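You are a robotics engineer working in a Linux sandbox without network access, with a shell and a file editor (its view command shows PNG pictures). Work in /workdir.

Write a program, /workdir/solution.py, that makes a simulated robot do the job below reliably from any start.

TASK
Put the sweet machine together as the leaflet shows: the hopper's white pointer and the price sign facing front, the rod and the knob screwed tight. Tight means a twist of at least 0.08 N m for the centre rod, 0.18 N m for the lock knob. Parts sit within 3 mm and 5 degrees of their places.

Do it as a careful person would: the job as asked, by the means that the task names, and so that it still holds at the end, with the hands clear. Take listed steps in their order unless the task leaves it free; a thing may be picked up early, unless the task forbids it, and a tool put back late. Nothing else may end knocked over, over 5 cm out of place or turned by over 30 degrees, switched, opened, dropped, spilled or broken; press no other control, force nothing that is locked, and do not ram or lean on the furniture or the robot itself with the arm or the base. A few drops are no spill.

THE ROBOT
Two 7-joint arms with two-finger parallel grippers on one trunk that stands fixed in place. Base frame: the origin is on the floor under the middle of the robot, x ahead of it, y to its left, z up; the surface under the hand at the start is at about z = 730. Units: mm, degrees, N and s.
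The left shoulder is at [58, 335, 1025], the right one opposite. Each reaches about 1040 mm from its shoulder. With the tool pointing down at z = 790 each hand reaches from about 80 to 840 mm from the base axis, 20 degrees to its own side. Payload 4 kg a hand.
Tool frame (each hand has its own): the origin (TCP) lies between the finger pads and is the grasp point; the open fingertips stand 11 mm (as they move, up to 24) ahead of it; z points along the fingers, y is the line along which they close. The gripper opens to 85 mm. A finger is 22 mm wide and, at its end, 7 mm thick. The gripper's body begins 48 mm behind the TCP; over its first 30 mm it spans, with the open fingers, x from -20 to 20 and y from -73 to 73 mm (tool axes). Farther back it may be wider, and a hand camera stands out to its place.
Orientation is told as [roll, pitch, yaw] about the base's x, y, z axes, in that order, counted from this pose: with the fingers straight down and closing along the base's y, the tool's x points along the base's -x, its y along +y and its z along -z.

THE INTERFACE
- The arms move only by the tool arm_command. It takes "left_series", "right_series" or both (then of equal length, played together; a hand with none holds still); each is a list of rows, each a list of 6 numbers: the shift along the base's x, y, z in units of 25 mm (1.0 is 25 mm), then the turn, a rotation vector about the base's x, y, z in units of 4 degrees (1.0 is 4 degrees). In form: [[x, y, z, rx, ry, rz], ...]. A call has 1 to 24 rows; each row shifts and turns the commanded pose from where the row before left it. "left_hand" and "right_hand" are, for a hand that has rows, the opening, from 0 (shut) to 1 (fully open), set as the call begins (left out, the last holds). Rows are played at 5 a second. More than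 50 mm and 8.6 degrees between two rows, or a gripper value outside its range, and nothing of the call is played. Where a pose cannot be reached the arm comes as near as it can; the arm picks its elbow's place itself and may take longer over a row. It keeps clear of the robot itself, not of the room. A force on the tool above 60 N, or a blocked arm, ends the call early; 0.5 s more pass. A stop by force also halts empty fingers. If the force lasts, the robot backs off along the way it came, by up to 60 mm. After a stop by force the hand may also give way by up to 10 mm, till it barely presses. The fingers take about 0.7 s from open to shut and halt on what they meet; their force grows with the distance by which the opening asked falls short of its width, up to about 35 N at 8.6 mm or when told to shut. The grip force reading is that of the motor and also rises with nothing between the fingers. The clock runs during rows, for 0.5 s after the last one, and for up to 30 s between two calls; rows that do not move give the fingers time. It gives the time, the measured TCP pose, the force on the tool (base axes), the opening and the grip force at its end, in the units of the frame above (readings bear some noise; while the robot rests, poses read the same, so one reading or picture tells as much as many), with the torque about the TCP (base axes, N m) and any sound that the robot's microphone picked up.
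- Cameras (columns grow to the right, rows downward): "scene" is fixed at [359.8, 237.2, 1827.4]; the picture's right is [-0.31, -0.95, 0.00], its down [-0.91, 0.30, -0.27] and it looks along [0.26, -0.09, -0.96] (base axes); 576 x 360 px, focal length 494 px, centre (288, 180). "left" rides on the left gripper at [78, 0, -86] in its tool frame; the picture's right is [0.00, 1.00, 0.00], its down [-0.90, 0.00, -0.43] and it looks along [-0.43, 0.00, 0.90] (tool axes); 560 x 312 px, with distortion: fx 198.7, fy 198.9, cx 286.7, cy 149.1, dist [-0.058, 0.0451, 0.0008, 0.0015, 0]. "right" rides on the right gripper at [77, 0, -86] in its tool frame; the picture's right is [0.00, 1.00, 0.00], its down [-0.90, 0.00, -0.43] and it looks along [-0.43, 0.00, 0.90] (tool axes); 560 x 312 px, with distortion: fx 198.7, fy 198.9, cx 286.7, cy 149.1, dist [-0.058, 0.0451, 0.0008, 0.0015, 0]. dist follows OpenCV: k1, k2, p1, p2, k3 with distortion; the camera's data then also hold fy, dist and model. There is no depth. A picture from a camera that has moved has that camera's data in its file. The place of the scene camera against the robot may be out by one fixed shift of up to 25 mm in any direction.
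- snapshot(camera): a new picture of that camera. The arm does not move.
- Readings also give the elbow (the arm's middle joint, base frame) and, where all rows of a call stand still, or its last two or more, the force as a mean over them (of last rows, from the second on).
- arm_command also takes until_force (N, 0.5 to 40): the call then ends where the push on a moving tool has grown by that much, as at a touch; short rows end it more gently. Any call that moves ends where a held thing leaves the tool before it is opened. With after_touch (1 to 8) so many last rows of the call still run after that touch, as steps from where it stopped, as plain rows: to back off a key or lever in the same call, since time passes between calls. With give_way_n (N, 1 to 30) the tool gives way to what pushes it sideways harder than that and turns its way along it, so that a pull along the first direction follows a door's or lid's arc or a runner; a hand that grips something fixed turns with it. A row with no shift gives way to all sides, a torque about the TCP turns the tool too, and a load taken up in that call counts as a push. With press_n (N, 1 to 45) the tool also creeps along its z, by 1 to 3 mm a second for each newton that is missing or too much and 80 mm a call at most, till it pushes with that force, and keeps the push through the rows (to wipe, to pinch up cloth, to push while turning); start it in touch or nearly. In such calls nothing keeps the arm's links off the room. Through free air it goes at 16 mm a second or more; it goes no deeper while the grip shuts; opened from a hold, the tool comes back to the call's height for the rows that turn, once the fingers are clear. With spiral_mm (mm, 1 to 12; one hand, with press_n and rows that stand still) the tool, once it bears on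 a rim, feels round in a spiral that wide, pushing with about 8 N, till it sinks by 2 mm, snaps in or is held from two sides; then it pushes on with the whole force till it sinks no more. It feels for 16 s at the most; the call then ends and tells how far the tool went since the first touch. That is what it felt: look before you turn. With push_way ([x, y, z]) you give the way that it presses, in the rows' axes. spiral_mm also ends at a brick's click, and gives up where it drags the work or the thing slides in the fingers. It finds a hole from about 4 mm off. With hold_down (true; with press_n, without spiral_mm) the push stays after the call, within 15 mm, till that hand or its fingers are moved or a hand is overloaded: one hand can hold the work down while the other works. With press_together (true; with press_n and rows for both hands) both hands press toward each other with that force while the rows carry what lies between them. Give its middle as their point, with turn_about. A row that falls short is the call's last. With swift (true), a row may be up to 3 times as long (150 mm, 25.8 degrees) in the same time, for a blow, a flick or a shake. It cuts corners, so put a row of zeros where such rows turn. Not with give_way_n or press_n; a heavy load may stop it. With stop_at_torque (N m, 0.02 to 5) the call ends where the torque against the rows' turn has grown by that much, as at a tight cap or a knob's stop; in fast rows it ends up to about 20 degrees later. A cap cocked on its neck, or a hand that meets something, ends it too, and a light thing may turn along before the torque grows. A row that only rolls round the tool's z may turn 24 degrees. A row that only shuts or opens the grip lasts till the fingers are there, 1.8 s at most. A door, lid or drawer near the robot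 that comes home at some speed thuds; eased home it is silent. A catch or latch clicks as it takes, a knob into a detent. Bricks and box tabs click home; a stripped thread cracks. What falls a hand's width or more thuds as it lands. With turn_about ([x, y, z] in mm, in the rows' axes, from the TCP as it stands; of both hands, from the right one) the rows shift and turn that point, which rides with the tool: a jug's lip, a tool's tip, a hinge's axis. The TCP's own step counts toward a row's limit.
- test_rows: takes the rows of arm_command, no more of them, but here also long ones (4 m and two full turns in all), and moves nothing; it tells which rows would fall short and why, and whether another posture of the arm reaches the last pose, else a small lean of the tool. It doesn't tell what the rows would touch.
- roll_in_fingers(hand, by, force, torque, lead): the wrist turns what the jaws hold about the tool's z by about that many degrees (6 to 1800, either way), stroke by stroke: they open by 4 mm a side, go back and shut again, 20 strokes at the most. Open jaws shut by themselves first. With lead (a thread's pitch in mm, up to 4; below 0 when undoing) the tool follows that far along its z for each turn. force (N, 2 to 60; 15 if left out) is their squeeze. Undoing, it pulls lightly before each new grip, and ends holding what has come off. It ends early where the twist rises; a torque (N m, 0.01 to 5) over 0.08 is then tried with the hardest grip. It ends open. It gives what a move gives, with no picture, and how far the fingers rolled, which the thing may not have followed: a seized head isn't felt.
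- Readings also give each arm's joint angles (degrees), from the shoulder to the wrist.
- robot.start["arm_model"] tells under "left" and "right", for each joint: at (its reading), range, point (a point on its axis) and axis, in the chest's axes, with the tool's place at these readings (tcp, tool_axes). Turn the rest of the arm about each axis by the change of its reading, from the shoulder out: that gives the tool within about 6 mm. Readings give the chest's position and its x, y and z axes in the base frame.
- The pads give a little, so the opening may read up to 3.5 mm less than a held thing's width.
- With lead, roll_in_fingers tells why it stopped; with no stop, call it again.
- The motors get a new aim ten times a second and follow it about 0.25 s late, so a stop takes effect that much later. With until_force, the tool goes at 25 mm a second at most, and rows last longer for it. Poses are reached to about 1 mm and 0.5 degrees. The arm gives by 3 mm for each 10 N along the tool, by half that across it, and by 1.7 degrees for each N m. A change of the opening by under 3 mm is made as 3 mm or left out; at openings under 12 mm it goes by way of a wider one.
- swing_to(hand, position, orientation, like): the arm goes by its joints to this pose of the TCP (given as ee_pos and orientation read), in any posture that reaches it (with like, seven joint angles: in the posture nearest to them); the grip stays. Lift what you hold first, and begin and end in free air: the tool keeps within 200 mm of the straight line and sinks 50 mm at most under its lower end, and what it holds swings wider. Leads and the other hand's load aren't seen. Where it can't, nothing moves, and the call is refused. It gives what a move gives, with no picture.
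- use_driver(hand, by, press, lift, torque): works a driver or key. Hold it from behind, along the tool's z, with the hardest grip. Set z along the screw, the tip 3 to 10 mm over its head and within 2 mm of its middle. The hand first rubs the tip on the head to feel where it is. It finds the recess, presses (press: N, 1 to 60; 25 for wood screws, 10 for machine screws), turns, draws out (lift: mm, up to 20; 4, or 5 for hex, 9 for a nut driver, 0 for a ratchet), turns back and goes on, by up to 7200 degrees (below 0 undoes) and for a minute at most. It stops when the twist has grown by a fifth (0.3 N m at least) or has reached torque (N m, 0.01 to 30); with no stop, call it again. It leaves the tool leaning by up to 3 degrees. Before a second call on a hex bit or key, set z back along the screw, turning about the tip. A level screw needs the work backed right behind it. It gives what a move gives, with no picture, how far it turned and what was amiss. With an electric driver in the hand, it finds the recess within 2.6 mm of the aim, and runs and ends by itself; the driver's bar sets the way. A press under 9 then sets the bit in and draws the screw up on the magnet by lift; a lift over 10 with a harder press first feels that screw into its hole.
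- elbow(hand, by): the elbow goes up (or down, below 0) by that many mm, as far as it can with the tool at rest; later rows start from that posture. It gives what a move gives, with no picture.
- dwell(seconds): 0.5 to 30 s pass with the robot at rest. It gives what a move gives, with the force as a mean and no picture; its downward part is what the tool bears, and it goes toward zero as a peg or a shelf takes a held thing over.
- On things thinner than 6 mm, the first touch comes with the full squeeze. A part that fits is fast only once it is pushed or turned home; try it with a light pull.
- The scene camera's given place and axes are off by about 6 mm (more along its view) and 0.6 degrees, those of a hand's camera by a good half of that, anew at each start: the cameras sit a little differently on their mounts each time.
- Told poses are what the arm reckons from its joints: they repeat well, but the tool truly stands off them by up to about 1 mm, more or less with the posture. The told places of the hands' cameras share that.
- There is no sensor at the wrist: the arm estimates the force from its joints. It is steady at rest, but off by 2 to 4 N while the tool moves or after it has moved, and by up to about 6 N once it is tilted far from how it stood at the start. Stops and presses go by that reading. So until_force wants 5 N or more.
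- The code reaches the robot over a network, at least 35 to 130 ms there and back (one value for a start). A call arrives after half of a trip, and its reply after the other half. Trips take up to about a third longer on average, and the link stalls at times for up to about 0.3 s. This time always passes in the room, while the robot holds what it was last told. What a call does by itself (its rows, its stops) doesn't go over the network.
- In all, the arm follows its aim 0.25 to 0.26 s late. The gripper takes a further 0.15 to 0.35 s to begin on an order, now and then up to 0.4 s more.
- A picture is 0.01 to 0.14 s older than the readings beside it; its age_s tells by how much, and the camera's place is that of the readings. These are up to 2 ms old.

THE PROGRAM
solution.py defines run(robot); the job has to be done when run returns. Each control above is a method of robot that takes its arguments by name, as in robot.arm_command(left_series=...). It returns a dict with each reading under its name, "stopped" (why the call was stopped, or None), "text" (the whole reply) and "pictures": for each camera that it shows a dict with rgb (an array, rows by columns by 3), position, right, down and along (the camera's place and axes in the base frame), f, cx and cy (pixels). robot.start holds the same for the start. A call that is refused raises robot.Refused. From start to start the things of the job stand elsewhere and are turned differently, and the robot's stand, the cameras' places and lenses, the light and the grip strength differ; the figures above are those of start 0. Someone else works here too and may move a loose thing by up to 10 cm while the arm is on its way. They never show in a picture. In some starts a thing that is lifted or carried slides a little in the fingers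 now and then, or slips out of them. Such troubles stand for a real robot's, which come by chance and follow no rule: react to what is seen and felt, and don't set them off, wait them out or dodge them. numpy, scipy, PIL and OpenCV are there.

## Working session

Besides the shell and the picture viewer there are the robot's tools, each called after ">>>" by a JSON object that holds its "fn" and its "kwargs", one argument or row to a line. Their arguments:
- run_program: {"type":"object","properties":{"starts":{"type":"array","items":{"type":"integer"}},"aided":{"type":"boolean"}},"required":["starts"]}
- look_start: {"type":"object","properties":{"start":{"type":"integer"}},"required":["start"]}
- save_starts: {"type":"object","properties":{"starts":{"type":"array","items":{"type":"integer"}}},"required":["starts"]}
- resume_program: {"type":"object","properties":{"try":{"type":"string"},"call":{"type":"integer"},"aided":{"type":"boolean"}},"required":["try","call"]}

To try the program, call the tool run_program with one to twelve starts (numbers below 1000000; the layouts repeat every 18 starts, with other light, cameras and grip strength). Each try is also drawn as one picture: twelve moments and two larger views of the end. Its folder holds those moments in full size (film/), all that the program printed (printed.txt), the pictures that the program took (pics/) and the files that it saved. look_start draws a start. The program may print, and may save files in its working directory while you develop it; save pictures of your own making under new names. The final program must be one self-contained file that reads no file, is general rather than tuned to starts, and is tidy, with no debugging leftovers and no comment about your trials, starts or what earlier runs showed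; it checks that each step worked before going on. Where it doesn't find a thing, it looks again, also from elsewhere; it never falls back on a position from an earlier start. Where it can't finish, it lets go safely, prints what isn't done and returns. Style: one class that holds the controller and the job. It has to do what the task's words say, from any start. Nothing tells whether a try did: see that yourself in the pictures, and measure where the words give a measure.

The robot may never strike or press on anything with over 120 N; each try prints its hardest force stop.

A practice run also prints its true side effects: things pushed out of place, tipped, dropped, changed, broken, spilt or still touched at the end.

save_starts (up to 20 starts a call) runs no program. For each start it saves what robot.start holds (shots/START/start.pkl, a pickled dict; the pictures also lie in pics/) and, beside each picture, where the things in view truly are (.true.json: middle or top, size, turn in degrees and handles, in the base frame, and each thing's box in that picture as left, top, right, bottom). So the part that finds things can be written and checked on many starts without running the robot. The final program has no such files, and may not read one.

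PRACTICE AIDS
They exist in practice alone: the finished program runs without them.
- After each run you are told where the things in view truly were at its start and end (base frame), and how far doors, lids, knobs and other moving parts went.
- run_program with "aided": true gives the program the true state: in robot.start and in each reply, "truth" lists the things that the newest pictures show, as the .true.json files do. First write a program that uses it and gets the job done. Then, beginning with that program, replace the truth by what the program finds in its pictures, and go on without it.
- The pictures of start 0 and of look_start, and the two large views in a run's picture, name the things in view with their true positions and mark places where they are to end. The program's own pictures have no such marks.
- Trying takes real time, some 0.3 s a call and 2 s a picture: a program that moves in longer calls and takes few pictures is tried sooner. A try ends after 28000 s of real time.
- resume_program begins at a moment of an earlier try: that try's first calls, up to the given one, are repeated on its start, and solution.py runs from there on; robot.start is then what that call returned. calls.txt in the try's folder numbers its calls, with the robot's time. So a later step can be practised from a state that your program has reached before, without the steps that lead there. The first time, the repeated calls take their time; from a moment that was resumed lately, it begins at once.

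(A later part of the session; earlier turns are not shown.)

```bash
cd /workdir && cat dev/a_geom.py dev/b_vision.py
```

```text
"""Assembles the sweet machine of the leaflet with two arms and their hand cameras.

Lengths are in mm, angles in degrees. A pose is a 4 x 4 matrix.
"""
import contextlib
import functools
import itertools
from types import SimpleNamespace as Record

import cv2
import numpy as np
from scipy.ndimage import gaussian_filter
from scipy.spatial.distance import cdist
from scipy.spatial.transform import Rotation

# ---------------------------------------------------------------- poses

UP = np.array([0.0, 0.0, 1.0])
TABLE = 730.0


def shift(x=0.0, y=0.0, z=0.0):
    pose = np.eye(4)
    pose[:3, 3] = x, y, z
    return pose


def turn(axis, angle):
    i, j = {"x": (1, 2), "y": (2, 0), "z": (0, 1)}[axis]
    c, s = np.cos(np.radians(angle)), np.sin(np.radians(angle))
    pose = np.eye(4)
    pose[i, i], pose[i, j], pose[j, i], pose[j, j] = c, -s, s, c
    return pose


def about(point, angle):
    """A turn about the upright line through the point."""
    return shift(*point) @ turn("z", angle) @ shift(*-point)


def twist(step):
    """The pose of a shift and a rotation vector."""
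    pose = shift(*step[:3])
    pose[:3, :3] = cv2.Rodrigues(np.radians(np.asarray(step[3:6], float)))[0]
    return pose


def inverse(pose):
    back = np.eye(4)
    back[:3, :3] = pose[:3, :3].T
    back[:3, 3] = -pose[:3, :3].T @ pose[:3, 3]
    return back


def apply(pose, points):
    return np.asarray(points, float) @ pose[:3, :3].T + pose[:3, 3]


def difference(start, end):
    """Shift and rotation vector, in the outer axes, from one pose to another."""
    rotation = Rotation.from_matrix(end[:3, :3] @ start[:3, :3].T)
    return np.r_[end[:3, 3] - start[:3, 3], rotation.as_rotvec(degrees=True)]


def heading(vector):
    return np.degrees(np.arctan2(vector[1], vector[0]))


def upright(pose):
    """The pose, set straight on the table."""
    return shift(*pose[:2, 3], TABLE) @ turn("z", heading(pose[:2, 0]))


def wrap(angle, period=360.0):
    return (angle + period / 2) % period - period / 2


def norm(vector):
    return np.linalg.norm(vector, axis=-1)


def unit(vector):
    vector = np.asarray(vector, float)
    return vector / np.maximum(norm(vector), 1e-9)[..., None]


DOWN = turn("y", 180)

# ---------------------------------------------------------------- shapes


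def segment(start, end, spacing=2.0):
    """Points on a straight edge, and the edge's direction at each."""
    span = np.subtract(end, start)
    count = max(1, round(norm(span) / spacing))
    return start + np.outer((np.arange(count) + 0.5) / count, span), np.tile(unit(span), (count, 1))


def circle(radius, z, axis=(0.0, 0.0), count=None):
    angles = np.linspace(0, 2 * np.pi, count or max(12, round(np.pi * radius)), endpoint=False)
    c, s = np.cos(angles), np.sin(angles)
    return np.c_[axis[0] + radius * c, axis[1] + radius * s, z + 0 * c], np.c_[-s, c, 0 * c]


def joined(edges):
    return tuple(np.vstack([np.zeros((0, 3)), *(edge[k] for edge in edges)]) for k in (0, 1))


def half_planes(outline):
    outline = np.array(outline, float)
    sides = np.roll(outline, -1, 0) - outline
    normals = unit(sides[:, ::-1] * [1, -1])
    offsets = (normals * outline).sum(1)
    sign = np.sign(offsets - normals @ outline.mean(0))
    return outline, normals * sign[:, None], offsets * sign


def prism(outline, low, high, frame=np.eye(4)):
    """A convex outline in x and y, drawn out along z."""
    outline, normals, offsets = half_planes(outline)
    normals = np.vstack([np.c_[normals, np.zeros(len(normals))], UP, -UP]) @ frame[:3, :3].T
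    offsets = np.r_[offsets, high, -low] + normals @ frame[:3, 3]
    foot, top = (apply(frame, np.c_[outline, np.full(len(outline), z)]) for z in (low, high))
    lines = [*zip(foot, np.roll(foot, 1, 0)), *zip(top, np.roll(top, 1, 0)), *zip(foot, top)]
    return Record(axis=None, normals=normals, offsets=offsets, lines=lines, corners=np.vstack([foot, top]),
                  pieces=[np.vstack([foot, top])])


def box(x0, x1, y0, y1, z0, z1, frame=np.eye(4)):
    return prism([(x0, y0), (x1, y0), (x1, y1), (x0, y1)], min(z0, z1), max(z0, z1), frame)


def lathe(outline, axis=(0.0, 0.0)):
    """A convex outline in radius and z, turned about an upright axis."""
    outline, normals, offsets = half_planes(outline)
    outer = (outline[:, 0] > 0) | (np.roll(outline[:, 0], -1) > 0)
    rims = np.array([circle(radius, z, axis, 16)[0] for radius, z in outline])
    sectors = [rims[:, [k - 1, k]] for k in range(16)] if outline[:, 0].min() > 25 else [rims]
    return Record(axis=np.array(axis, float), outline=outline, sides=normals, normals=normals[outer],
                  offsets=offsets[outer], corners=rims.reshape(-1, 3), pieces=[piece.reshape(-1, 3) for piece in sectors])


def tube(inner, outer, low, high, axis=(0.0, 0.0)):
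    return lathe([(inner, low), (outer, low), (outer, high), (inner, high)], axis)


def distance(solids, points):
    """How far the points lie outside the solids at least; below 0 inside."""
    flat = np.asarray(points, np.float32).reshape(-1, 3).T
    nearest = np.full(flat.shape[1], np.inf, np.float32)
    for solid in solids:
        place = flat
        if solid.axis is not None:
            place = np.stack([np.hypot(flat[0] - solid.axis[0], flat[1] - solid.axis[1]), flat[2]])
        np.minimum(nearest, (solid.normals @ place - solid.offsets[:, None]).max(0), out=nearest)
    return nearest.reshape(np.shape(points)[:-1])


def edges_of(solids, spacing):
    """Points on the outer edges of the united solids, and the edges' directions."""
    edges = []
    for solid in solids:
        if solid.axis is None:
            edges += [segment(a, b, spacing) for a, b in solid.lines]
        else:
            edges += [circle(radius, z, solid.axis, max(12, round(2 * np.pi * radius / spacing)))
                      for radius, z in solid.outline if radius > 0]
    points, tangents = joined(edges)
    across = unit(np.cross(tangents, np.where(np.abs(tangents[:, 2:]) > 0.9, [1.0, 0, 0], UP)))
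    angles = np.radians(np.arange(16) * 22.5 + 11)[:, None, None]
    around = points + 0.3 * (np.cos(angles) * across + np.sin(angles) * np.cross(tangents, across))
    outer = (distance(solids, around) < 0).sum(0) <= 6
    return points[outer], tangents[outer]


def contours_of(body, eye):
    """Points where a sight line grazes the round faces, and the contours' directions."""
    edges = []
    if body.belly:
        centre, radii = body.belly
        far = (eye - centre) / radii
        across = unit(np.cross(far, UP))
        plane = np.array([across, np.cross(unit(far), across), UP])
        ring, tangents = circle(np.sqrt(max(1 - 1 / (far @ far), 0)), 0, count=150)
        points = centre + (far / (far @ far) + ring @ plane) * radii
        near = distance(body.solids, points) < 1.5
        return points[near], unit(tangents @ plane * radii)[near]
    for solid in body.solids:
        if solid.axis is None:
            continue
        offset = eye[:2] - solid.axis
        for a, b, normal in zip(solid.outline, np.roll(solid.outline, -1, 0), solid.sides):
            if normal[0] < 0.3:
                continue
            cosine = (a[0] - normal[1] / normal[0] * (eye[2] - a[1])) / max(norm(offset), 1e-6)
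            for side in (-1, 1) if abs(cosine) < 0.95 else ():
                frame = shift(*solid.axis) @ turn("z", heading(offset) + side * np.degrees(np.arccos(cosine)))
                edges.append(segment(*apply(frame, [(a[0], 0, a[1]), (b[0], 0, b[1])])))
    return joined(edges)


def shape(solids, tint="grey", marks=(), spacing=2.0, seen=None, belly=None, clarity=1.0):
    """A body. marks are further edges that show on it, seen the solids that can hide something from a camera.

    belly is the centre and the radii of an ellipsoid that gives the body's contour; clarity tells how well
    its edges stand out.
    """
    corners = np.vstack([solid.corners for solid in solids])
    points, tangents = joined([edges_of(solids, spacing), *marks])
    low, high = corners.min(0), corners.max(0)
    return Record(solids=solids, seen=seen or solids, tint=tint, points=points, tangents=tangents, belly=belly,
                  clarity=clarity, corners=corners, low=low, high=high, middle=(low + high) / 2)


def clearance(body, pose, other, where, enough=20.0):
    """The gap between two bodies, up to enough."""
    gap = enough
    for a, b, between in ((body, other, inverse(where) @ pose), (other, body, inverse(pose) @ where)):
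        points = apply(between, a.points)
        points = points[((points > b.low - gap) & (points < b.high + gap)).all(1)]
        if len(points):
            gap = min(gap, distance(b.solids, points).min())
    return gap


def hidden(body, pose, points, eye, margin=-0.15):
    """Which of the points the body hides from the eye."""
    back = inverse(pose)
    points, eye = apply(back, points), apply(back, eye)
    ways = unit(eye - points) + 1e-9
    pad = max(margin, 0.0)
    a, b = (body.low - pad - points) / ways, (body.high + pad - points) / ways
    enter = np.maximum(np.minimum(a, b).max(1), 0.5)
    leave = np.minimum(np.maximum(a, b).min(1), norm(eye - points))
    covered = np.zeros(len(points), bool)
    active = np.flatnonzero(enter < leave)
    while len(active):
        gap = distance(body.seen, points[active] + ways[active] * enter[active, None]) - margin
        covered[active] = gap < 0
        enter[active] += np.maximum(gap, 1.2)
        active = active[(gap >= 0) & (enter[active] < leave[active])]
    return covered


# ---------------------------------------------------------------- seeing


def make_view(picture, camera, tool, opening):
    """A hand's picture with its told camera pose; camera holds the mount's correction."""
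    axes = np.column_stack([picture["right"], picture["down"], picture["along"]])
    told = shift(*picture["position"])
    told[:3, :3] = Rotation.from_matrix(axes).as_matrix()
    smooth = cv2.GaussianBlur(np.float32(picture["rgb"]), (0, 0), 0.6)
    grain = np.median(norm(cv2.Sobel(np.sqrt(smooth + 4), cv2.CV_32F, 1, 0, scale=2)))
    return Record(told=told, camera=camera, smooth=smooth, grain=grain,
                  focal=np.array([picture["f"], picture.get("fy", picture["f"])]),
                  centre=np.array([picture["cx"], picture["cy"]]) - 0.5,
                  lens=np.array(picture.get("dist", np.zeros(5)), float), tool=tool,
                  gripper=gripper_shape(round(opening)))


def eye_of(view):
    return view.told @ twist(view.camera.error)


def project(view, points):
    local = apply(inverse(eye_of(view)), points)
    depth = np.maximum(local[..., 2], 1e-3)
    x, y = np.clip(local[..., 0] / depth, -3, 3), np.clip(local[..., 1] / depth, -3, 3)
    k1, k2, p1, p2, k3 = view.lens
    r2 = x * x + y * y
    radial = 1 + r2 * (k1 + r2 * (k2 + r2 * k3))
    u = x * radial + 2 * p1 * x * y + p2 * (r2 + 2 * x * x)
    v = y * radial + p1 * (r2 + 2 * y * y) + 2 * p2 * x * y
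    return np.stack([u, v], -1) * view.focal * (1 + view.camera.error[6] / 100) + view.centre


def in_frame(view, pixels, border=3):
    rows, columns = view.smooth.shape[:2]
    return ((pixels >= border) & (pixels < [columns - 1 - border, rows - 1 - border])).all(-1)


def sample(image, pixels):
    pixels = np.asarray(pixels, np.float32)
    if pixels.ndim == 2:
        return sample(image, pixels[:, None])[:, 0]
    return cv2.remap(image, pixels, None, cv2.INTER_LINEAR, borderMode=cv2.BORDER_REPLICATE)


def in_sight(view, points, body, pose, blockers):
    """The numbers of those points on the body that the view shows."""
    keep = np.flatnonzero(in_frame(view, project(view, points)))
    covers = [(body, pose, -0.15), (view.gripper, view.tool, 1.5)] + [(other, where, 0.3) for other, where in blockers]
    for other, where, margin in covers:
        if len(keep):
            keep = keep[~hidden(other, where, points[keep], eye_of(view)[:3, 3], margin)]
    return keep


def visible_edges(view, body, pose, blockers=()):
    """The body's edge points and directions, in its own frame, that the view can show."""
    eye = apply(inverse(pose), eye_of(view)[:3, 3])
    points, tangents = joined([(body.points, body.tangents), contours_of(body, eye)])
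    keep = np.flatnonzero(np.abs((unit(points - eye) * tangents).sum(1)) < 0.96)
    keep = keep[in_sight(view, apply(pose, points[keep]), body, pose, blockers)]
    return points[keep], tangents[keep]


def badge_shown(views, part, pose, blockers):
    """Above 0 if the part's badge stands out from both its sides at this pose, below 0 if not, 0 if out of sight."""
    lines = apply(pose, part.badge.lines)
    total, weight = 0.0, 0.3
    for view in views:
        shown = functools.reduce(np.intersect1d, (in_sight(view, line, part.body, pose, blockers) for line in lines))
        pixels = project(view, lines[:, shown])
        if len(shown) < 4:
            continue
        along = unit(pixels[1, -1] - pixels[1, 0])
        width = abs((pixels[2, 0] - pixels[0, 0]) @ (along[::-1] * [1, -1]))
        ridges = []
        for nudge in (-0.2, -0.1, 0, 0.1, 0.2):
            light = sample(view.smooth, pixels + nudge * (pixels[2] - pixels[0]))[..., 0].mean(1) + 5
            ridges.append((part.badge.sign * np.log(light[1] / light[::2])).min())
        trust = np.clip((width - 2) / 4, 0, 1) * len(shown) / lines.shape[1]
        total, weight = total + trust * np.clip(max(ridges) - 0.08, -0.08, 0.2), weight + trust
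    return total / weight


def edge_profiles(view, points, tangents, reach):
    """Where the edge points fall in the view, their normals there and the contrast along these."""
    pixels = project(view, points)
    along = project(view, points + tangents * 0.5) - pixels
    length = norm(along)
    along = unit(along)
    normals = along[:, ::-1] * [1, -1]
    steps = np.arange(-reach - 0.5, reach + 0.51, 0.5)
    lines = pixels[:, None] + steps[:, None] * normals[:, None]
    colours = sum(sample(view.smooth, lines + side * along[:, None]) for side in (-1, 0, 1)) / 3
    contrast = norm(colours[:, 2:] - colours[:, :-2]) * 8 / np.sqrt(colours.mean((1, 2)) + 4)[:, None]
    return pixels, normals, steps[1:-1], contrast / (view.grain + 0.5), length


def nearest_edges(steps, contrast, spread):
    """For each profile the offset to its likeliest edge, and how far that can be trusted."""
    left, middle, right = contrast[:, :-2], contrast[:, 1:-1], contrast[:, 2:]
    peak = (middle > left) & (middle >= right)
    offsets = steps[1:-1] + 0.25 * (right - left) / np.where(peak, 2 * middle - left - right, np.inf)
    strength = np.clip((middle - 0.9) / 3, 0, 1) * (middle / (contrast.max(1, keepdims=True) + 1e-6)) ** 0.7
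    chance = peak * strength * np.exp(-0.5 * (offsets / spread) ** 2)
    total = chance.sum(1)
    return (chance * offsets).sum(1) / (total + 1e-9), np.minimum(total, 1.0)


def fit(sightings, place, prior, spreads, doubtful=False):
    """Moves bodies, and cameras if wanted, till their edges meet those in the views.

    sightings lists (view, body, blockers). place(x) gives a pose for each of them and may set camera errors;
    prior is how far each x is expected to lie from 0. Gives x and the share of the edges met, which with
    doubtful is marked down where few edges are in sight.
    """
    prior = np.asarray(prior, float)
    x, shown = np.zeros(len(prior)), None
    for number, spread in enumerate(spreads):
        poses = place(x)
        if number % 3 == 0:
            shown = [visible_edges(view, body, pose, blockers)
                     for (view, body, blockers), pose in zip(sightings, poses)]
        used = [i for i, (points, _) in enumerate(shown) if len(points)]
        if not used:
            return x, 0.0
        found = []
        for i in used:
            pixels, normals, steps, contrast, length = edge_profiles(
                sightings[i][0], apply(poses[i], shown[i][0]), shown[i][1] @ poses[i][:3, :3].T,
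                np.ceil(2.5 * spread))
            offsets, trust = nearest_edges(steps, contrast, spread)
            length = np.minimum(length, 1.0)
            found.append((pixels, normals, offsets, trust, length, trust * length * 40 / (trust @ length + 40)))
        pixels, normals, offsets, trust, length, weights = (np.concatenate(column) for column in zip(*found))
        slopes = []
        for nudge in np.eye(len(x)) * 0.02:
            moved = place(x + nudge)
            there = np.vstack([project(sightings[i][0], apply(moved[i], shown[i][0])) for i in used])
            slopes.append(((there - pixels) * normals).sum(1) / 0.02)
        weighted = np.array(slopes) * weights
        normal = weighted @ np.transpose(slopes) + np.diag(prior ** -2)
        x = x + np.linalg.solve(normal, weighted @ offsets - x / prior ** 2) * (1.4 if spread > 1 else 1.1)
    place(x)
    few = 0.04 * len(sightings[0][1].points)
    return x, float(trust @ length / (length.sum() + few * doubtful))
```

```bash
cd /workdir && cat dev/b2_search.py dev/c_grip.py
```

```text
# ---------------------------------------------------------------- searching the table

WORKTOP = np.array([[150.0, -750.0], [1140.0, 750.0]])
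RESTING = (5, 5, 0.5, 0.6, 0.6, 7)
PERCHED = (5, 5, 3, 4, 4, 7)


def tint_of(colours, tint, valid):
    """How well each colour agrees with the tint, given that most of the valid ones are the table's grey."""
    grey = np.median(colours[valid], 0) + 1
    balance = np.median(colours[valid] / (colours[valid].mean(-1, keepdims=True) + 1), 0) + 1e-3
    r, g, b = np.moveaxis(colours / balance / (colours.max(-1, keepdims=True) + 15), -1, 0)
    hues = dict(red=r - np.maximum(g, b), yellow=np.minimum(r, g) - b, blue=(b - r) * 0.6, green=g - np.maximum(r, b))
    if tint in hues:
        return np.clip((hues[tint] - 0.05) / 0.13, 0, 1)
    plain = np.clip((0.24 - np.max(list(hues.values()), 0)) / 0.1, 0, 1)
    light = np.where(valid, colours.mean(-1), grey.mean())
    ratio = (light + 1) / (cv2.medianBlur(light.astype(np.uint8), 51) + 1.0)
    shades = dict(dark=(0.85 - ratio) / 0.2, white=np.maximum(ratio - 1, light / 255 - 0.85) / 0.12)
    return plain * np.clip(shades.get(tint, 1.0), 0, 1)


def shadow(sheet, solids, pose):
    """The cells of the sheet that the solids cover, as seen from its camera."""
    mask = np.zeros(sheet.size[::-1], np.uint8)
    for corners in (piece for solid in solids for piece in solid.pieces):
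        rays = apply(pose, corners) - sheet.eye
        cells = (sheet.eye + rays * (TABLE - sheet.eye[2]) / np.minimum(rays[:, 2:], -5))[:, :2] - sheet.corner
        cv2.fillConvexPoly(mask, cv2.convexHull(np.int32(cells / sheet.cell * 8)), 1, shift=3)
    return mask


def lay_out(view, area, cell):
    """A sheet: the view laid on the table's plane, with its edges' directions as doubled angles."""
    size = tuple(np.int32((area[1] - area[0]) / cell))
    sheet = Record(view=view, eye=eye_of(view)[:3, 3], corner=area[0] + cell / 2, cell=cell, size=size)
    steps = [low + (np.arange(2 * count) + 0.5) * cell / 2 for low, count in zip(area[0], size)]
    places = np.stack(np.meshgrid(*steps, [TABLE]), -1)[:, :, 0]
    pixels = np.array([np.float32(project(view, row)) for row in np.array_split(places.reshape(-1, 3), 4)])
    pixels = pixels.reshape(*places.shape[:2], 2)
    colours = sample(view.smooth, pixels)
    dx, dy = (cv2.Sobel(np.sqrt(colours + 4), cv2.CV_32F, k, 1 - k, scale=2) for k in (1, 0))
    energy = (dx * dx + dy * dy).sum(2)
    edges = np.dstack([(dy * dy - dx * dx).sum(2), -(2 * dx * dy).sum(2)]) / (energy + (2 * view.grain + 1) ** 2)[..., None]
    sheet.edges, sheet.clutter, sheet.colours = (cv2.resize(image, size, interpolation=cv2.INTER_AREA)
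                                                 for image in (edges, np.float32(energy > 120), colours))
    steepness = -unit(places[::2, ::2] - sheet.eye)[..., 2]
    free = ~widened(shadow(sheet, view.gripper.seen, view.tool), 3)
    sheet.weight = np.float32(np.clip((steepness - 0.5) / 0.3, 0, 1) * in_frame(view, pixels[::2, ::2]) * free)
    return sheet


def layer(sheets, evidence, height, pad):
    """The sheets' mean evidence for a level plane at that height, with a border of pad cells."""
    total = 0.0
    for sheet, image in zip(sheets, evidence):
        scale = max((sheet.eye[2] - height) / (sheet.eye[2] - TABLE), 0.01)
        foot = (sheet.eye[:2] - sheet.corner) / sheet.cell
        total = total + cv2.warpAffine(image, np.c_[np.eye(2) * scale, foot * (1 - scale) + pad],
                                       np.add(sheet.size, 2 * pad))
    return [np.ascontiguousarray(total[..., k] / (total[..., 3] + 0.4)) for k in range(3)]


def template(body, rest):
    """Level edges of the resting body, weighted by how often they show from above, and points within it."""
    points, tangents = apply(rest, body.points), body.tangents @ rest[:3, :3].T
    usable = np.flatnonzero((np.abs(tangents[:, 2]) < 0.92) & (points[:, 2] < TABLE + 175))
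    eyes = [(0, 0), (200, 0), (-200, 0), (0, 200), (0, -200)]
    weights = np.mean([~hidden(body, rest, points[usable], [*eye, TABLE + 430]) for eye in eyes], 0) ** 2
    chosen = usable[np.searchsorted(np.cumsum(weights), (np.arange(60) + 0.5) / 60 * weights.sum())]
    inside = np.random.default_rng(0).uniform(body.low, body.high, (4000, 3))
    inside = apply(rest, inside[distance(body.solids, inside) < 0])
    return points[chosen], tangents[chosen], inside[inside[:, 2] < points[chosen, 2].max()][:20]


def proposals(sheets, evidence, body, rests, period):
    """Poses at which the body's edges and tint match the sheets best, the best first."""
    cell, (columns, rows) = sheets[0].cell, sheets[0].size
    found = []
    for rest in rests:
        points, tangents, inside = template(body, rest)
        radius = norm(np.vstack([points, inside])[:, :2]).max()
        layers, pad = {}, int(radius / cell) + 2
        span = period if abs(rest[2, 2]) > 0.99 else 360

        def shifted(point, channel):
            column, row, level = np.int32(np.round((point - TABLE * UP) / [cell, cell, 1.7 * cell])) + [pad, pad, 0]
            if level not in layers:
                layers[level] = layer(sheets, evidence, TABLE + level * 1.7 * cell, pad)
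            return layers[level][channel][row:row + rows, column:column + columns]

        for angle in np.linspace(0, span, int(np.ceil(np.radians(span) * radius / cell / 1.7)), endpoint=False):
            turned = turn("z", angle)
            tinted = np.mean([shifted(point, 2) for point in apply(turned, inside)], 0)
            met = np.zeros_like(tinted)
            for point, tangent in zip(apply(turned, points), apply(turned, tangents)):
                doubled = 2 * np.radians(heading(tangent))
                for channel, share in enumerate((np.cos(doubled), np.sin(doubled))):
                    cv2.scaleAdd(shifted(point, channel), share / len(points), met, met)
            score = met * (0.25 + tinted)
            for _ in range(2):
                _, best, _, peak = cv2.minMaxLoc(score)
                found.append((best, shift(*(sheets[0].corner + np.multiply(peak, cell))) @ turned @ rest))
                cv2.circle(score, peak, 5, 0, -1)
    kept = []
    for score, pose in sorted(found, key=lambda pair: -pair[0]):
        changes = [difference(other @ shift(*body.middle), pose @ shift(*body.middle)) for other in kept]
        near = [change for change in changes if norm(change[:3]) < 25]
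        if len(near) < 5 and all(norm(change[:3]) > 10 or norm(change[3:]) > 20 for change in near):
            kept.append(pose)
        if len(kept) == 14 or score < 0.4 * max(found, key=lambda pair: pair[0])[0]:
            break
    return kept


def moved(pose, body, step):
    """The pose, shifted and turned about the body's middle, in the outer axes."""
    middle = apply(pose, body.middle)
    return shift(*middle) @ twist(step) @ shift(*-middle) @ pose


def refine(views, body, pose, blockers, prior, spreads=(3, 2, 1.5, 1, 1, 0.8), doubtful=False):
    """The pose that fits the nearest views best, and the share of the body's edges that they show there."""
    middle = apply(pose, body.middle)
    views = [view for view in views if in_frame(view, project(view, middle), -2 * body.high[0] / 3)]
    views = sorted(views, key=lambda view: norm(view.told[:3, 3] - middle))[:5]
    step, share = fit([(view, body, blockers) for view in views],
                      lambda step: [moved(pose, body, step)] * len(views), prior, spreads, doubtful)
    return moved(pose, body, step), share


def widened(mask, cells):
    return cv2.dilate(mask, np.ones((2 * cells + 1, 2 * cells + 1))) > 0


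def lying(body, tilted, height=0.0):
    """The tilted body, with its middle over the origin and its lowest corner that high over the table."""
    pose = tilted @ shift(*-body.middle)
    return shift(z=TABLE + 0.3 + height - apply(pose, body.corners)[:, 2].min()) @ pose


def perches(body, rests):
    """The rests, raised onto something or leaning on it."""
    ways = [("x", 0, 9), ("x", 0, 18)] + [(axis, side * angle, height) for axis in "xy" for side in (-1, 1)
                                          for angle, height in ((12, 0), (12, 12), (26, 0), (48, 0))]
    return [lying(body, turn(axis, angle) @ shift(*-rest[:3, 3]) @ rest, height)
            for rest in rests for axis, angle, height in ways]


def alike(pose, other):
    """Whether two poses have the same side up at the same height."""
    return norm((pose[2] - other[2]) * [1, 1, 1, 0.03]) < 0.1


def search(sheets, thing, known, guesses, fallen):
    """The likeliest poses of the thing, each with a score up to 1, leaving out what the known bodies explain.

    guesses are (weight, pose). A fallen thing may lie on any side, or on something else.
    """
    body, whole, unexplained = thing.body, [], []
    for sheet in sheets:
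        tinted = tint_of(sheet.colours, body.tint, sheet.weight > 0)
        whole.append(np.float32(np.dstack([sheet.edges, tinted, np.ones_like(tinted)]) * sheet.weight[..., None]))
        covered = sum(shadow(sheet, other.solids, pose) for other, pose in known) + np.zeros_like(tinted)
        unexplained.append(whole[-1] * ~widened(covered, 1)[..., None])

    def rated(weight, guess, evidence, prior):
        pose, share = refine([sheet.view for sheet in sheets], body, guess, known, prior, doubtful=True)
        within, around, area = np.zeros(4), np.zeros(2), 1
        for sheet, image, rest in zip(sheets, evidence, unexplained):
            mask = shadow(sheet, body.solids, pose)
            band = rest[..., 3] * (widened(mask, int(20 / sheet.cell)) & ~widened(mask, 2))
            within += image[mask > 0].sum(0)
            area = max(area, mask.sum())
            around += (band * sheet.clutter).sum(), band.sum()
        plain = np.clip(1.15 - 2.5 * around[0] / (around[1] + 1), 0.4, 1)
        shown = min(0.4 + 0.5 * within[3] / area, 1)
        tinted = 0.2 + 0.8 * within[2] / (within[3] + 1)
        solid = 1.0 if room([(body, pose)], known, 0.0) > -3 else 0.5
        return weight * share / body.clarity * plain * shown * tinted * solid, pose

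    def tried(weight, rests, evidence, prior):
        return [rated(weight, guess, evidence, prior) for guess in proposals(sheets, evidence, body, rests, thing.period)]

    found = [rated(weight, guess, whole, RESTING) for weight, guess in guesses]
    found += tried(1.0, thing.rests, unexplained, RESTING)
    if fallen:
        found += tried(0.95, thing.tumbles, unexplained, RESTING)
    if fallen and max(score for score, _ in found) < 0.55:
        found += tried(0.88, perches(body, thing.rests + thing.tumbles), whole, PERCHED)
    return found


def convincing(thing, found):
    """Whether the best candidate is good and has no rival that lies or stands otherwise."""
    def same(pose):
        for twin in thing.badge.twins if thing.badge else [np.eye(4)]:
            change = difference(*(there @ shift(*thing.body.middle) for there in (found[0][1] @ twin, pose)))
            if norm(change[:3]) < 8 and norm([*change[3:5], wrap(change[5], thing.period)]) < 12:
                return True
        return False

    return bool(found) and found[0][0] > 0.47 and all(same(pose) for score, pose in found if score > 0.85 * found[0][0])


def fit_part(sightings, frames, pose, pivot, prior, starts):
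    """The pose that fits best, and its share: near the given one, unless one of the starts leads to a better.

    starts are steps about the pivot. frames take a pose from the first view's reckoning to that of each view.
    """
    fits = []
    for start, spread, bonus in [(0, np.minimum(prior, 1), 0.05)] + [(start, prior, 0) for start in starts]:
        def place(step):
            return [frame @ pivot @ twist(step + start) @ inverse(pivot) @ pose for frame in frames]

        step, share = fit(sightings, place, spread, (4, 3, 2, 1.5, 1, 1, 0.8, 0.8))
        fits.append((share + bonus, place(step)[0], share))
    return max(fits, key=lambda entry: entry[0])[1:]


# ---------------------------------------------------------------- the gripper

CAMERA = np.array([77.5, 0.0, -86.0])
SIGHT = unit([-0.31, 0.0, 0.95])
LIMB = shape([tube(0, 75, -30, 350)], spacing=15.0)


def fingertip(opening):
    """How far the fingertips stand ahead of the TCP."""
    return np.sqrt(57.5 ** 2 - (opening / 2 - 5.7) ** 2) - 33.0


@functools.lru_cache(maxsize=None)
def gripper_shape(opening):
    half, tip = opening / 2, fingertip(opening)
    knuckle = np.array([62.0, -87.0]) + (1 - opening / 85) * np.array([-6.0, 23.5])
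    solids = [box(-20, 20, -22, 22, -100, -60), box(-30, 30, -38, 38, -100, -74), tube(0, 47, -360, -92),
              box(20, 95, -22, 22, -112, -70), box(30, 92, -46, 46, -172, -140), box(-67, -30, -25, 25, -127, -83)]
    for side in (-1, 1):
        plane = np.array([[0, 0, side, 0], [side, 0, 0, 0], [0, 1, 0, 0], [0, 0, 0, 1.0]])
        solids += [
            prism([(half, tip), (half + 7.5, tip), (half + 8.5, tip - 38), (half, tip - 38)], -11, 11, plane),
            prism([(half + 1, tip - 37), (half + 14, tip - 34), (half + 32, tip - 47), (half + 32, tip - 57),
                   (half + 1, tip - 51)], -14, 14, plane),
            prism([(half + 32, tip - 49), (half + 19, tip - 53), knuckle + [-30, -6], knuckle + [7, -5],
                   knuckle + [7, 3]], -14, 14, plane),
            prism([(half + 1, tip - 41), (half + 14, tip - 43), (21, -80), (6, -75)], -20, 20, plane)]
    return shape(solids, spacing=5.0, seen=solids[:2] + solids[6:])
```

```bash
cd /workdir && cat dev/d_parts.py
```

```text
# ---------------------------------------------------------------- the parts
# A part's frame stands as in the finished machine: z up from its underside, the front toward -y.

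STANDOFF = 80.0
LIFT = 40.0
HOVER = 15.0
ALL_ROUND = range(0, 360, 15)
SEARCH_ORDER = ("block", "hopper", "domed lid", "dosing wheel", "catch dish", "stirrer", "lock knob", "small ring",
                "large ring", "coin plate", "coin box", "globe", "chute plate", "centre rod", "price sign")
SLIDES = [(0, 0, depth, 0, angle, 0) for depth, angle in ((0, 0), (4, 0), (8, 0), (3, 6), (3, -6))]
MISFITS = [(0, 0, height, x, y, 0) for height, x, y in (
    (6, 0, 0), (12, 0, 0), (0, 5, 0), (0, -5, 0), (6, 9, 0), (6, -9, 0), (6, 0, 9), (6, 0, -9))]


def base_shape():
    solids = [box(-55, 55, -105.6, 55.3, 0.5, 10.8), tube(0, 3.9, 10, 138.8), tube(0, 2.7, 138.8, 149.5),
              tube(25.2, 27.1, 10, 13.8, (0, -76.5)), box(58, 115.9, -61.9, -52, 0.5, 19.4),
              box(58, 115.9, -47.8, -38.1, 0.5, 19.4), box(58, 61.4, -52, -47.8, 0.5, 19.4),
              box(113.2, 115.9, -52, -47.8, 0.5, 19.4)]
    for side in (-1, 1):
        solids.append(box(side * 41.1, side * 45.7, -46, 46, 10, 94.5))
        for end in (-1, 1):
            solids += [box(side * 28.3, side * 41.1, end * 43.7, end * 46, 10, 94.5),
                       box(side * 32.9, side * 41.1, end * 38.6, end * 43.7, 10, 94.5),
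                       box(side * 28.3, side * 41.1, end * 35.4, end * 38.6, 10, 94.5)]
    return shape(solids, "red")


def block_shape():
    steps = [box(-40, 40, a, b, 7, 18) for a, b in ((-94.7, -82), (-77.6, -31.5), (-27.5, 18), (22, 35))]
    return shape([box(-40, 40, -94.7, 95, 0.5, 7), tube(8.6, 14.8, 7, 26.5, (0, 73.3))] + steps, "yellow")


def leaflet_shape():
    across = np.array([[0, 0, 1, 0], [1, 0, 0, 0], [0, 1, 0, 0], [0, 0, 0, 1.0]])
    sheet = shift(0, -96.5) @ turn("x", 63)
    rules = [[(-198, y, 0), (198, y, 0)] for y in (100, 189)] + [[(x, 100, 0), (x, 277, 0)] for x in (-119, -40, 40, 119)]
    return shape([prism([(-96.5, 0), (96.5, 0), (38.5, 265)], -210, 210, across)], spacing=6.0,
                 marks=[segment(*apply(sheet, ends), 6.0) for ends in rules])


def plate(width, height):
    return box(0.3 - width / 2, width / 2 - 0.3, -1.5, 1.5, 0.3, height - 0.3)


def grasps(point, width, leans, headings, bite=8.0, spare=10.0, ledge=0.0, sunk=True):
    """Ways to take a part. The fingers close along y, turned by a heading, and lean about that line.

    With sunk, the point's z is the lowest that the fingers get; else the pads reach past it by bite.
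    ledge is the height over the table at which the machine stops the fingers. With a small bite they may
    touch what lies under the part, by their slack.
    """
    found = []
    for lean, facing in itertools.product(leans, headings):
        depth = bite * np.cos(np.radians(lean)) + 11 * abs(np.sin(np.radians(lean)))
        centre = np.add(point, depth * UP * sunk)
        pose = turn("z", facing) @ shift(*centre) @ turn("y", lean) @ DOWN @ shift(z=bite - fingertip(width))
        found.append(Record(pose=pose, width=width, opening=min(width + 2 * spare, 85.0), lowest=centre[2] - depth,
                            ledge=ledge, slack=3.0 * (bite < 2), cost=(lean / 25) ** 2 * sunk))
    return found


def round_grasps(width, lowest, most=30, flats=0.0, **more):
    """flats is the heading at which the fingers meet two facets squarely."""
    return grasps((0, 0, lowest), width, range(-most, most + 1, 5), np.add(ALL_ROUND, flats), **more)


def wall_grasps(inner, outer, lowest, most, **more):
    return [grasp for side in (-1, 1) for grasp in grasps(
        (0, side * (inner + outer - 1.4) / 2, lowest), outer - inner + 1.4, range(-most, most + 1, 5), ALL_ROUND, **more)]


def edge_grasps(height):
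    """A plate by its side edges: at its middle to turn it over, at its top to set it in, best with its face in view."""
    at_top = grasps((0, 0, height - 17), 65, range(-40, 41, 5), (90, 270), ledge=95)
    for grasp in at_top:
        _, y, z = apply(grasp.pose, CAMERA)
        grasp.cost += (max(28 - abs(heading((z - height, y))), 0) / 8) ** 2 + 2 * (y > 0)
    return at_top + grasps((0, 0, height / 2), 65, [*range(-130, -44, 5), *range(45, 131, 5)], (90, 270),
                           bite=5, ledge=np.inf, sunk=False)


def spare_grasps(point, width, leans, headings=(90,), bite=5.0, frame=np.eye(4)):
    """Ways to pick up a part that lies on another side, or to take it from the other hand; not to set it in."""
    found = grasps(point, width, leans, headings, bite, 6.0, ledge=np.inf, sunk=False)
    return [Record(**vars(grasp) | dict(pose=frame @ grasp.pose @ turn("z", roll))) for grasp in found for roll in (0, 180)]


def from_below(width, reach, leans=(180,)):
    """A round part by its underside, the fingertips reaching that far up."""
    return spare_grasps((0, 0, 0), width, leans, range(0, 180, 15), reach)


def flat_grasps(width, height):
    """A plate that lies flat, by two edges, with the fingertips on what it lies on."""
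    across = shift(z=height / 2) @ turn("y", 90)
    return [grasp for z in (11, height - 11) for grasp in spare_grasps((0, 0, z), width, (-90, 90), bite=1.8)] + [
        grasp for z in (-13, 13) for grasp in spare_grasps((0, 0, z), height, (-90, 90), bite=1.8, frame=across)]


def badge(start, end, across, sign, twins):
    """A stripe, lighter (1) or darker (-1) than its sides, that tells a part from its turned twins."""
    line = np.linspace(start, end, 12)
    return Record(lines=np.array([line - across, line, line + across]), sign=sign, twins=[np.eye(4), *twins])


def end_over_end(height):
    return shift(z=height) @ turn("y", 180)


def part(body, seat, entry, holds, turns=(0,), rests=(0,), tumbles=(), stands=None, **more):
    """seat is its place in the base's frame; entry how far over that it first meets the machine.

    turns are the turns about z that are as good as the seat. rests are the tilts about x, some after a turn
    about z, at which it lies on the table; tumbles those after a fall, stands those at which it can be put down.
    berths are its places in the block's frame, host the part that centres it, leeway how high over its seat
    it may seem to stop when it is home. A slim part needs a second camera to tell how it lies in the fingers.
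    """
    def poses(tilts):
        pairs = [tilt if isinstance(tilt, tuple) else (tilt, 0) for tilt in tilts]
        return [lying(body, turn("x", tilt) @ turn("z", spin)) for tilt, spin in pairs]

    traits = dict(screwed=False, flats=False, slim=False, badge=None, berths=(), host=None, leeway=2.8) | more
    return Record(body=body, seat=seat, entry=entry, grasps=holds, turns=turns, rests=poses(rests),
                  tumbles=poses(tumbles), stands=poses(stands or rests[:1]),
                  period=1 if turns is ALL_ROUND else 360 / len(turns), **traits)


def fixtures():
    """The things that stay where they are."""
    shapes = dict(base=base_shape(), leaflet=leaflet_shape(), block=block_shape())
    return {name: Record(body=body, rests=[shift(z=TABLE)], tumbles=[], period=360, badge=None, berths=())
            for name, body in shapes.items()}


def catalogue():
    """The parts in the leaflet's order."""
    hexagon = [(8.08 * np.cos(a), 8.08 * np.sin(a)) for a in np.radians(range(0, 360, 60))]
    pointer = [(-11, -49.8), (0, -63.7), (11, -49.8)]
    thin = dict(bite=5, spare=7)
    spout = dict(bite=5, spare=6, ledge=50, sunk=False)
    pockets = [circle(8.5, 10.3, apply(turn("z", angle), [23, 0, 0])) for angle in (0, 120, 240)]
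    return {
        "catch dish": part(
            shape([tube(0, 22, 0.3, 3), tube(20.9, 23.9, 0.3, 13.8)], "yellow"),
            shift(0, -76.5, 12), 4, round_grasps(48, 5.5, 15, bite=6, spare=7) + from_below(48, 9), ALL_ROUND,
            tumbles=(180,), leeway=4.2),
        "coin box": part(
            shape([plate(65, 81.5), box(-25.8, 25.8, -31, -28, 0.5, 39.7), box(-25.8, -22.9, -28, -1.5, 0.5, 39.7),
                   box(22.9, 25.8, -28, -1.5, 0.5, 39.7), box(-22.9, 22.9, -28, -1.5, 0.5, 3)], "dark",
                  clarity=0.8),
            shift(0, 41.1, 12), 83,
            grasps((0, 0, 66), 65, range(-40, 41, 5), (90, 270), ledge=95)
            + spare_grasps((-19, 0, 22), 51.6, range(-135, -44, 15)) + spare_grasps((0, 0, 22), 65, range(45, 136, 15))
            + spare_grasps((0, -14.7, 22), 32.5, (-105, -90, -75, 75, 90, 105), (0,), -8),
            tumbles=(90, -90, (90, 78), (90, -78))),
        "chute plate": part(
            shape([plate(65, 38), box(-13.7, 13.7, -24.1, -1.5, 19.7, 21.7), box(-13.7, 13.7, -20, -1.5, 33.3, 35.7),
                   box(-13.7, -10.9, -24.1, -1.5, 21.7, 33.3), box(10.9, 13.7, -24.1, -1.5, 21.7, 33.3)]),
            shift(0, -41.1, 12), 83,
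            edge_grasps(38) + grasps((-16, 0, 28), 27, range(-130, -39, 5), (90,), **spout)
            + grasps((16, 0, 28), 27, range(40, 131, 5), (270,), **spout)
            + spare_grasps((0, 0, 9), 65, range(150, 211, 15)),
            rests=(40.3, -90), tumbles=(90, 174), stands=(40.3, -90), slim=True),
        "price sign": part(
            shape([plate(50, 62)], "green"), shift(87.3, -50, 8), 12,
            grasps((0, 0, 44), 3, range(-30, 31, 5), (0, 180), bite=10) + flat_grasps(50, 62), rests=(90,), slim=True,
            berths=[shift(0, y, 7) for y in (20, -29.5, -79.8)],
            badge=badge((-18, -1.6, 53), (18, -1.6, 53), (0, 0, 7), 1,
                        [turn("z", 180), end_over_end(62), end_over_end(62) @ turn("z", 180)])),
        "coin plate": part(
            shape([plate(65, 42), box(-17, 17, -15, -7.5, 18.3, 22.7),
                   prism(np.multiply(hexagon, 0.75) + [0, 20.5], 1.5, 8, turn("x", 90))], "yellow"),
            shift(0, -41.1, 50), 45, edge_grasps(42) + flat_grasps(65, 42) + spare_grasps((0, 0, 8), 65, (150, 165, 180)),
            rests=(126, 90), tumbles=(-90,), stands=(52.5, 126), slim=True,
            badge=badge((-9, -1.6, 31.5), (9, -1.6, 31.5), (0, 0, 4.5), -1, [end_over_end(42)])),
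        "hopper": part(
            shape([tube(4.3, 10, 0.3, 6.5), box(-49.8, 49.8, -49.8, 49.8, 6.5, 11.8), tube(38, 42, 11.8, 40.6),
                   prism(pointer, 6.5, 11.8)], "dark",
                  [circle(4.3, 11.8), circle(8.5, 11.8, (0, -24))]
                  + [segment(a, b, 0.6) for a, b in itertools.combinations(np.c_[pointer, [11.8] * 3], 2)]),
            shift(z=89), 61, wall_grasps(38, 42, 20, 30, spare=7) + from_below(20, 5.5), tumbles=(180,),
            badge=badge((0, -53, 12), (0, -58, 12), (14, 0, 0), 1, [turn("z", angle) for angle in (90, 180, 270)])),
        "dosing wheel": part(
            shape([tube(4.3, 36.3, 0.5, 10.3), tube(4.3, 11, 10.3, 21.8)], "white", pockets), shift(z=101), 49,
            round_grasps(22, 12, 35, 7.5, bite=6, spare=7) + from_below(72.6, 10), (0, 120, 240), tumbles=(180,)),
        "stirrer": part(
            shape([tube(4.3, 10.8, 0.5, 15.4)] + [box(10, 32.8, -2, 2, 0.5, 4.2, turn("z", 90 * k)) for k in range(4)],
                  "blue"),
            shift(z=123), 27,
            round_grasps(22, 5.5, 30, 7.5, bite=6, spare=7) + spare_grasps((0, 0, 2), 65.6, (180,), (0, 90)),
            (0, 90, 180, 270), tumbles=(180,)),
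        "large ring": part(
            shape([tube(42.7, 49.9, 0.5, 15.3)]), shift(z=101), 49,
            wall_grasps(43, 50, 8, 15, ledge=131, **thin), ALL_ROUND, host="hopper"),
        "centre rod": part(
            shape([prism(hexagon, 0, 72.5), tube(0, 2.7, 72.5, 104.7)]), shift(z=140.5), 10,
            grasps((0, 0, 45), 14, range(-30, 31, 5), range(0, 360, 60), bite=14, spare=8)
            + [grasp for z in (14, 32, 58) for grasp in spare_grasps((0, 0, z), 15, (-110, -90, 90, 110), bite=3)],
            ALL_ROUND, rests=(90,), screwed=True, flats=True, slim=True, berths=[shift(0, 73.3, 7)]),
        "globe": part(
            shape([tube(43.2, 46.3, 0, 12), lathe([(43.2, 12), (46.3, 12), (55.3, 28), (52, 28)]),
                   lathe([(52, 28), (55.3, 28), (58.3, 44), (55, 44)]),
                   lathe([(55, 44), (58.3, 44), (56.2, 60), (52, 60)]),
                   lathe([(52, 60), (56.2, 60), (45.6, 79.7), (33.2, 79.7)]), tube(33.2, 37.3, 79.7, 94.8)],
                  belly=(45.5 * UP, np.array([58.6, 58.6, 54.5])), clarity=0.8),
            shift(z=116.7), 129,
            round_grasps(75, 83, 20) + spare_grasps((0, 44.7, 4), 4.5, range(120, 241, 30), range(0, 360, 30)),
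            ALL_ROUND, tumbles=(180, 120), host="hopper"),
        "small ring": part(
            shape([tube(38, 43.7, 0.4, 13.5)], "yellow"), shift(z=200), 46,
            wall_grasps(38.2, 44, 6.5, 20, ledge=212, **thin), ALL_ROUND, host="globe"),
        "domed lid": part(
            shape([tube(3.6, 30, 0.3, 6.1), lathe([(3.6, 6.1), (44, 6.1), (44, 8.7), (15.5, 17), (3.6, 17)]),
                   tube(3.6, 15.5, 17, 26.7)], "red"),
            shift(z=207.5), 38, round_grasps(31.2, 18, bite=6, spare=7) + from_below(61, 5.3), ALL_ROUND,
            tumbles=(180,), host="globe"),
        "lock knob": part(
            shape([tube(0, 9, 0.3, 2.3), tube(0, 14.2, 2.3, 19.1)], "dark"), shift(z=235), 10.5,
            round_grasps(29.6, 3, 40, spare=7) + from_below(29.6, 14) + spare_grasps((0, 0, 8), 29.6, (-110, -90, 90, 110)),
            ALL_ROUND, tumbles=(180, 90), screwed=True),
    }
```

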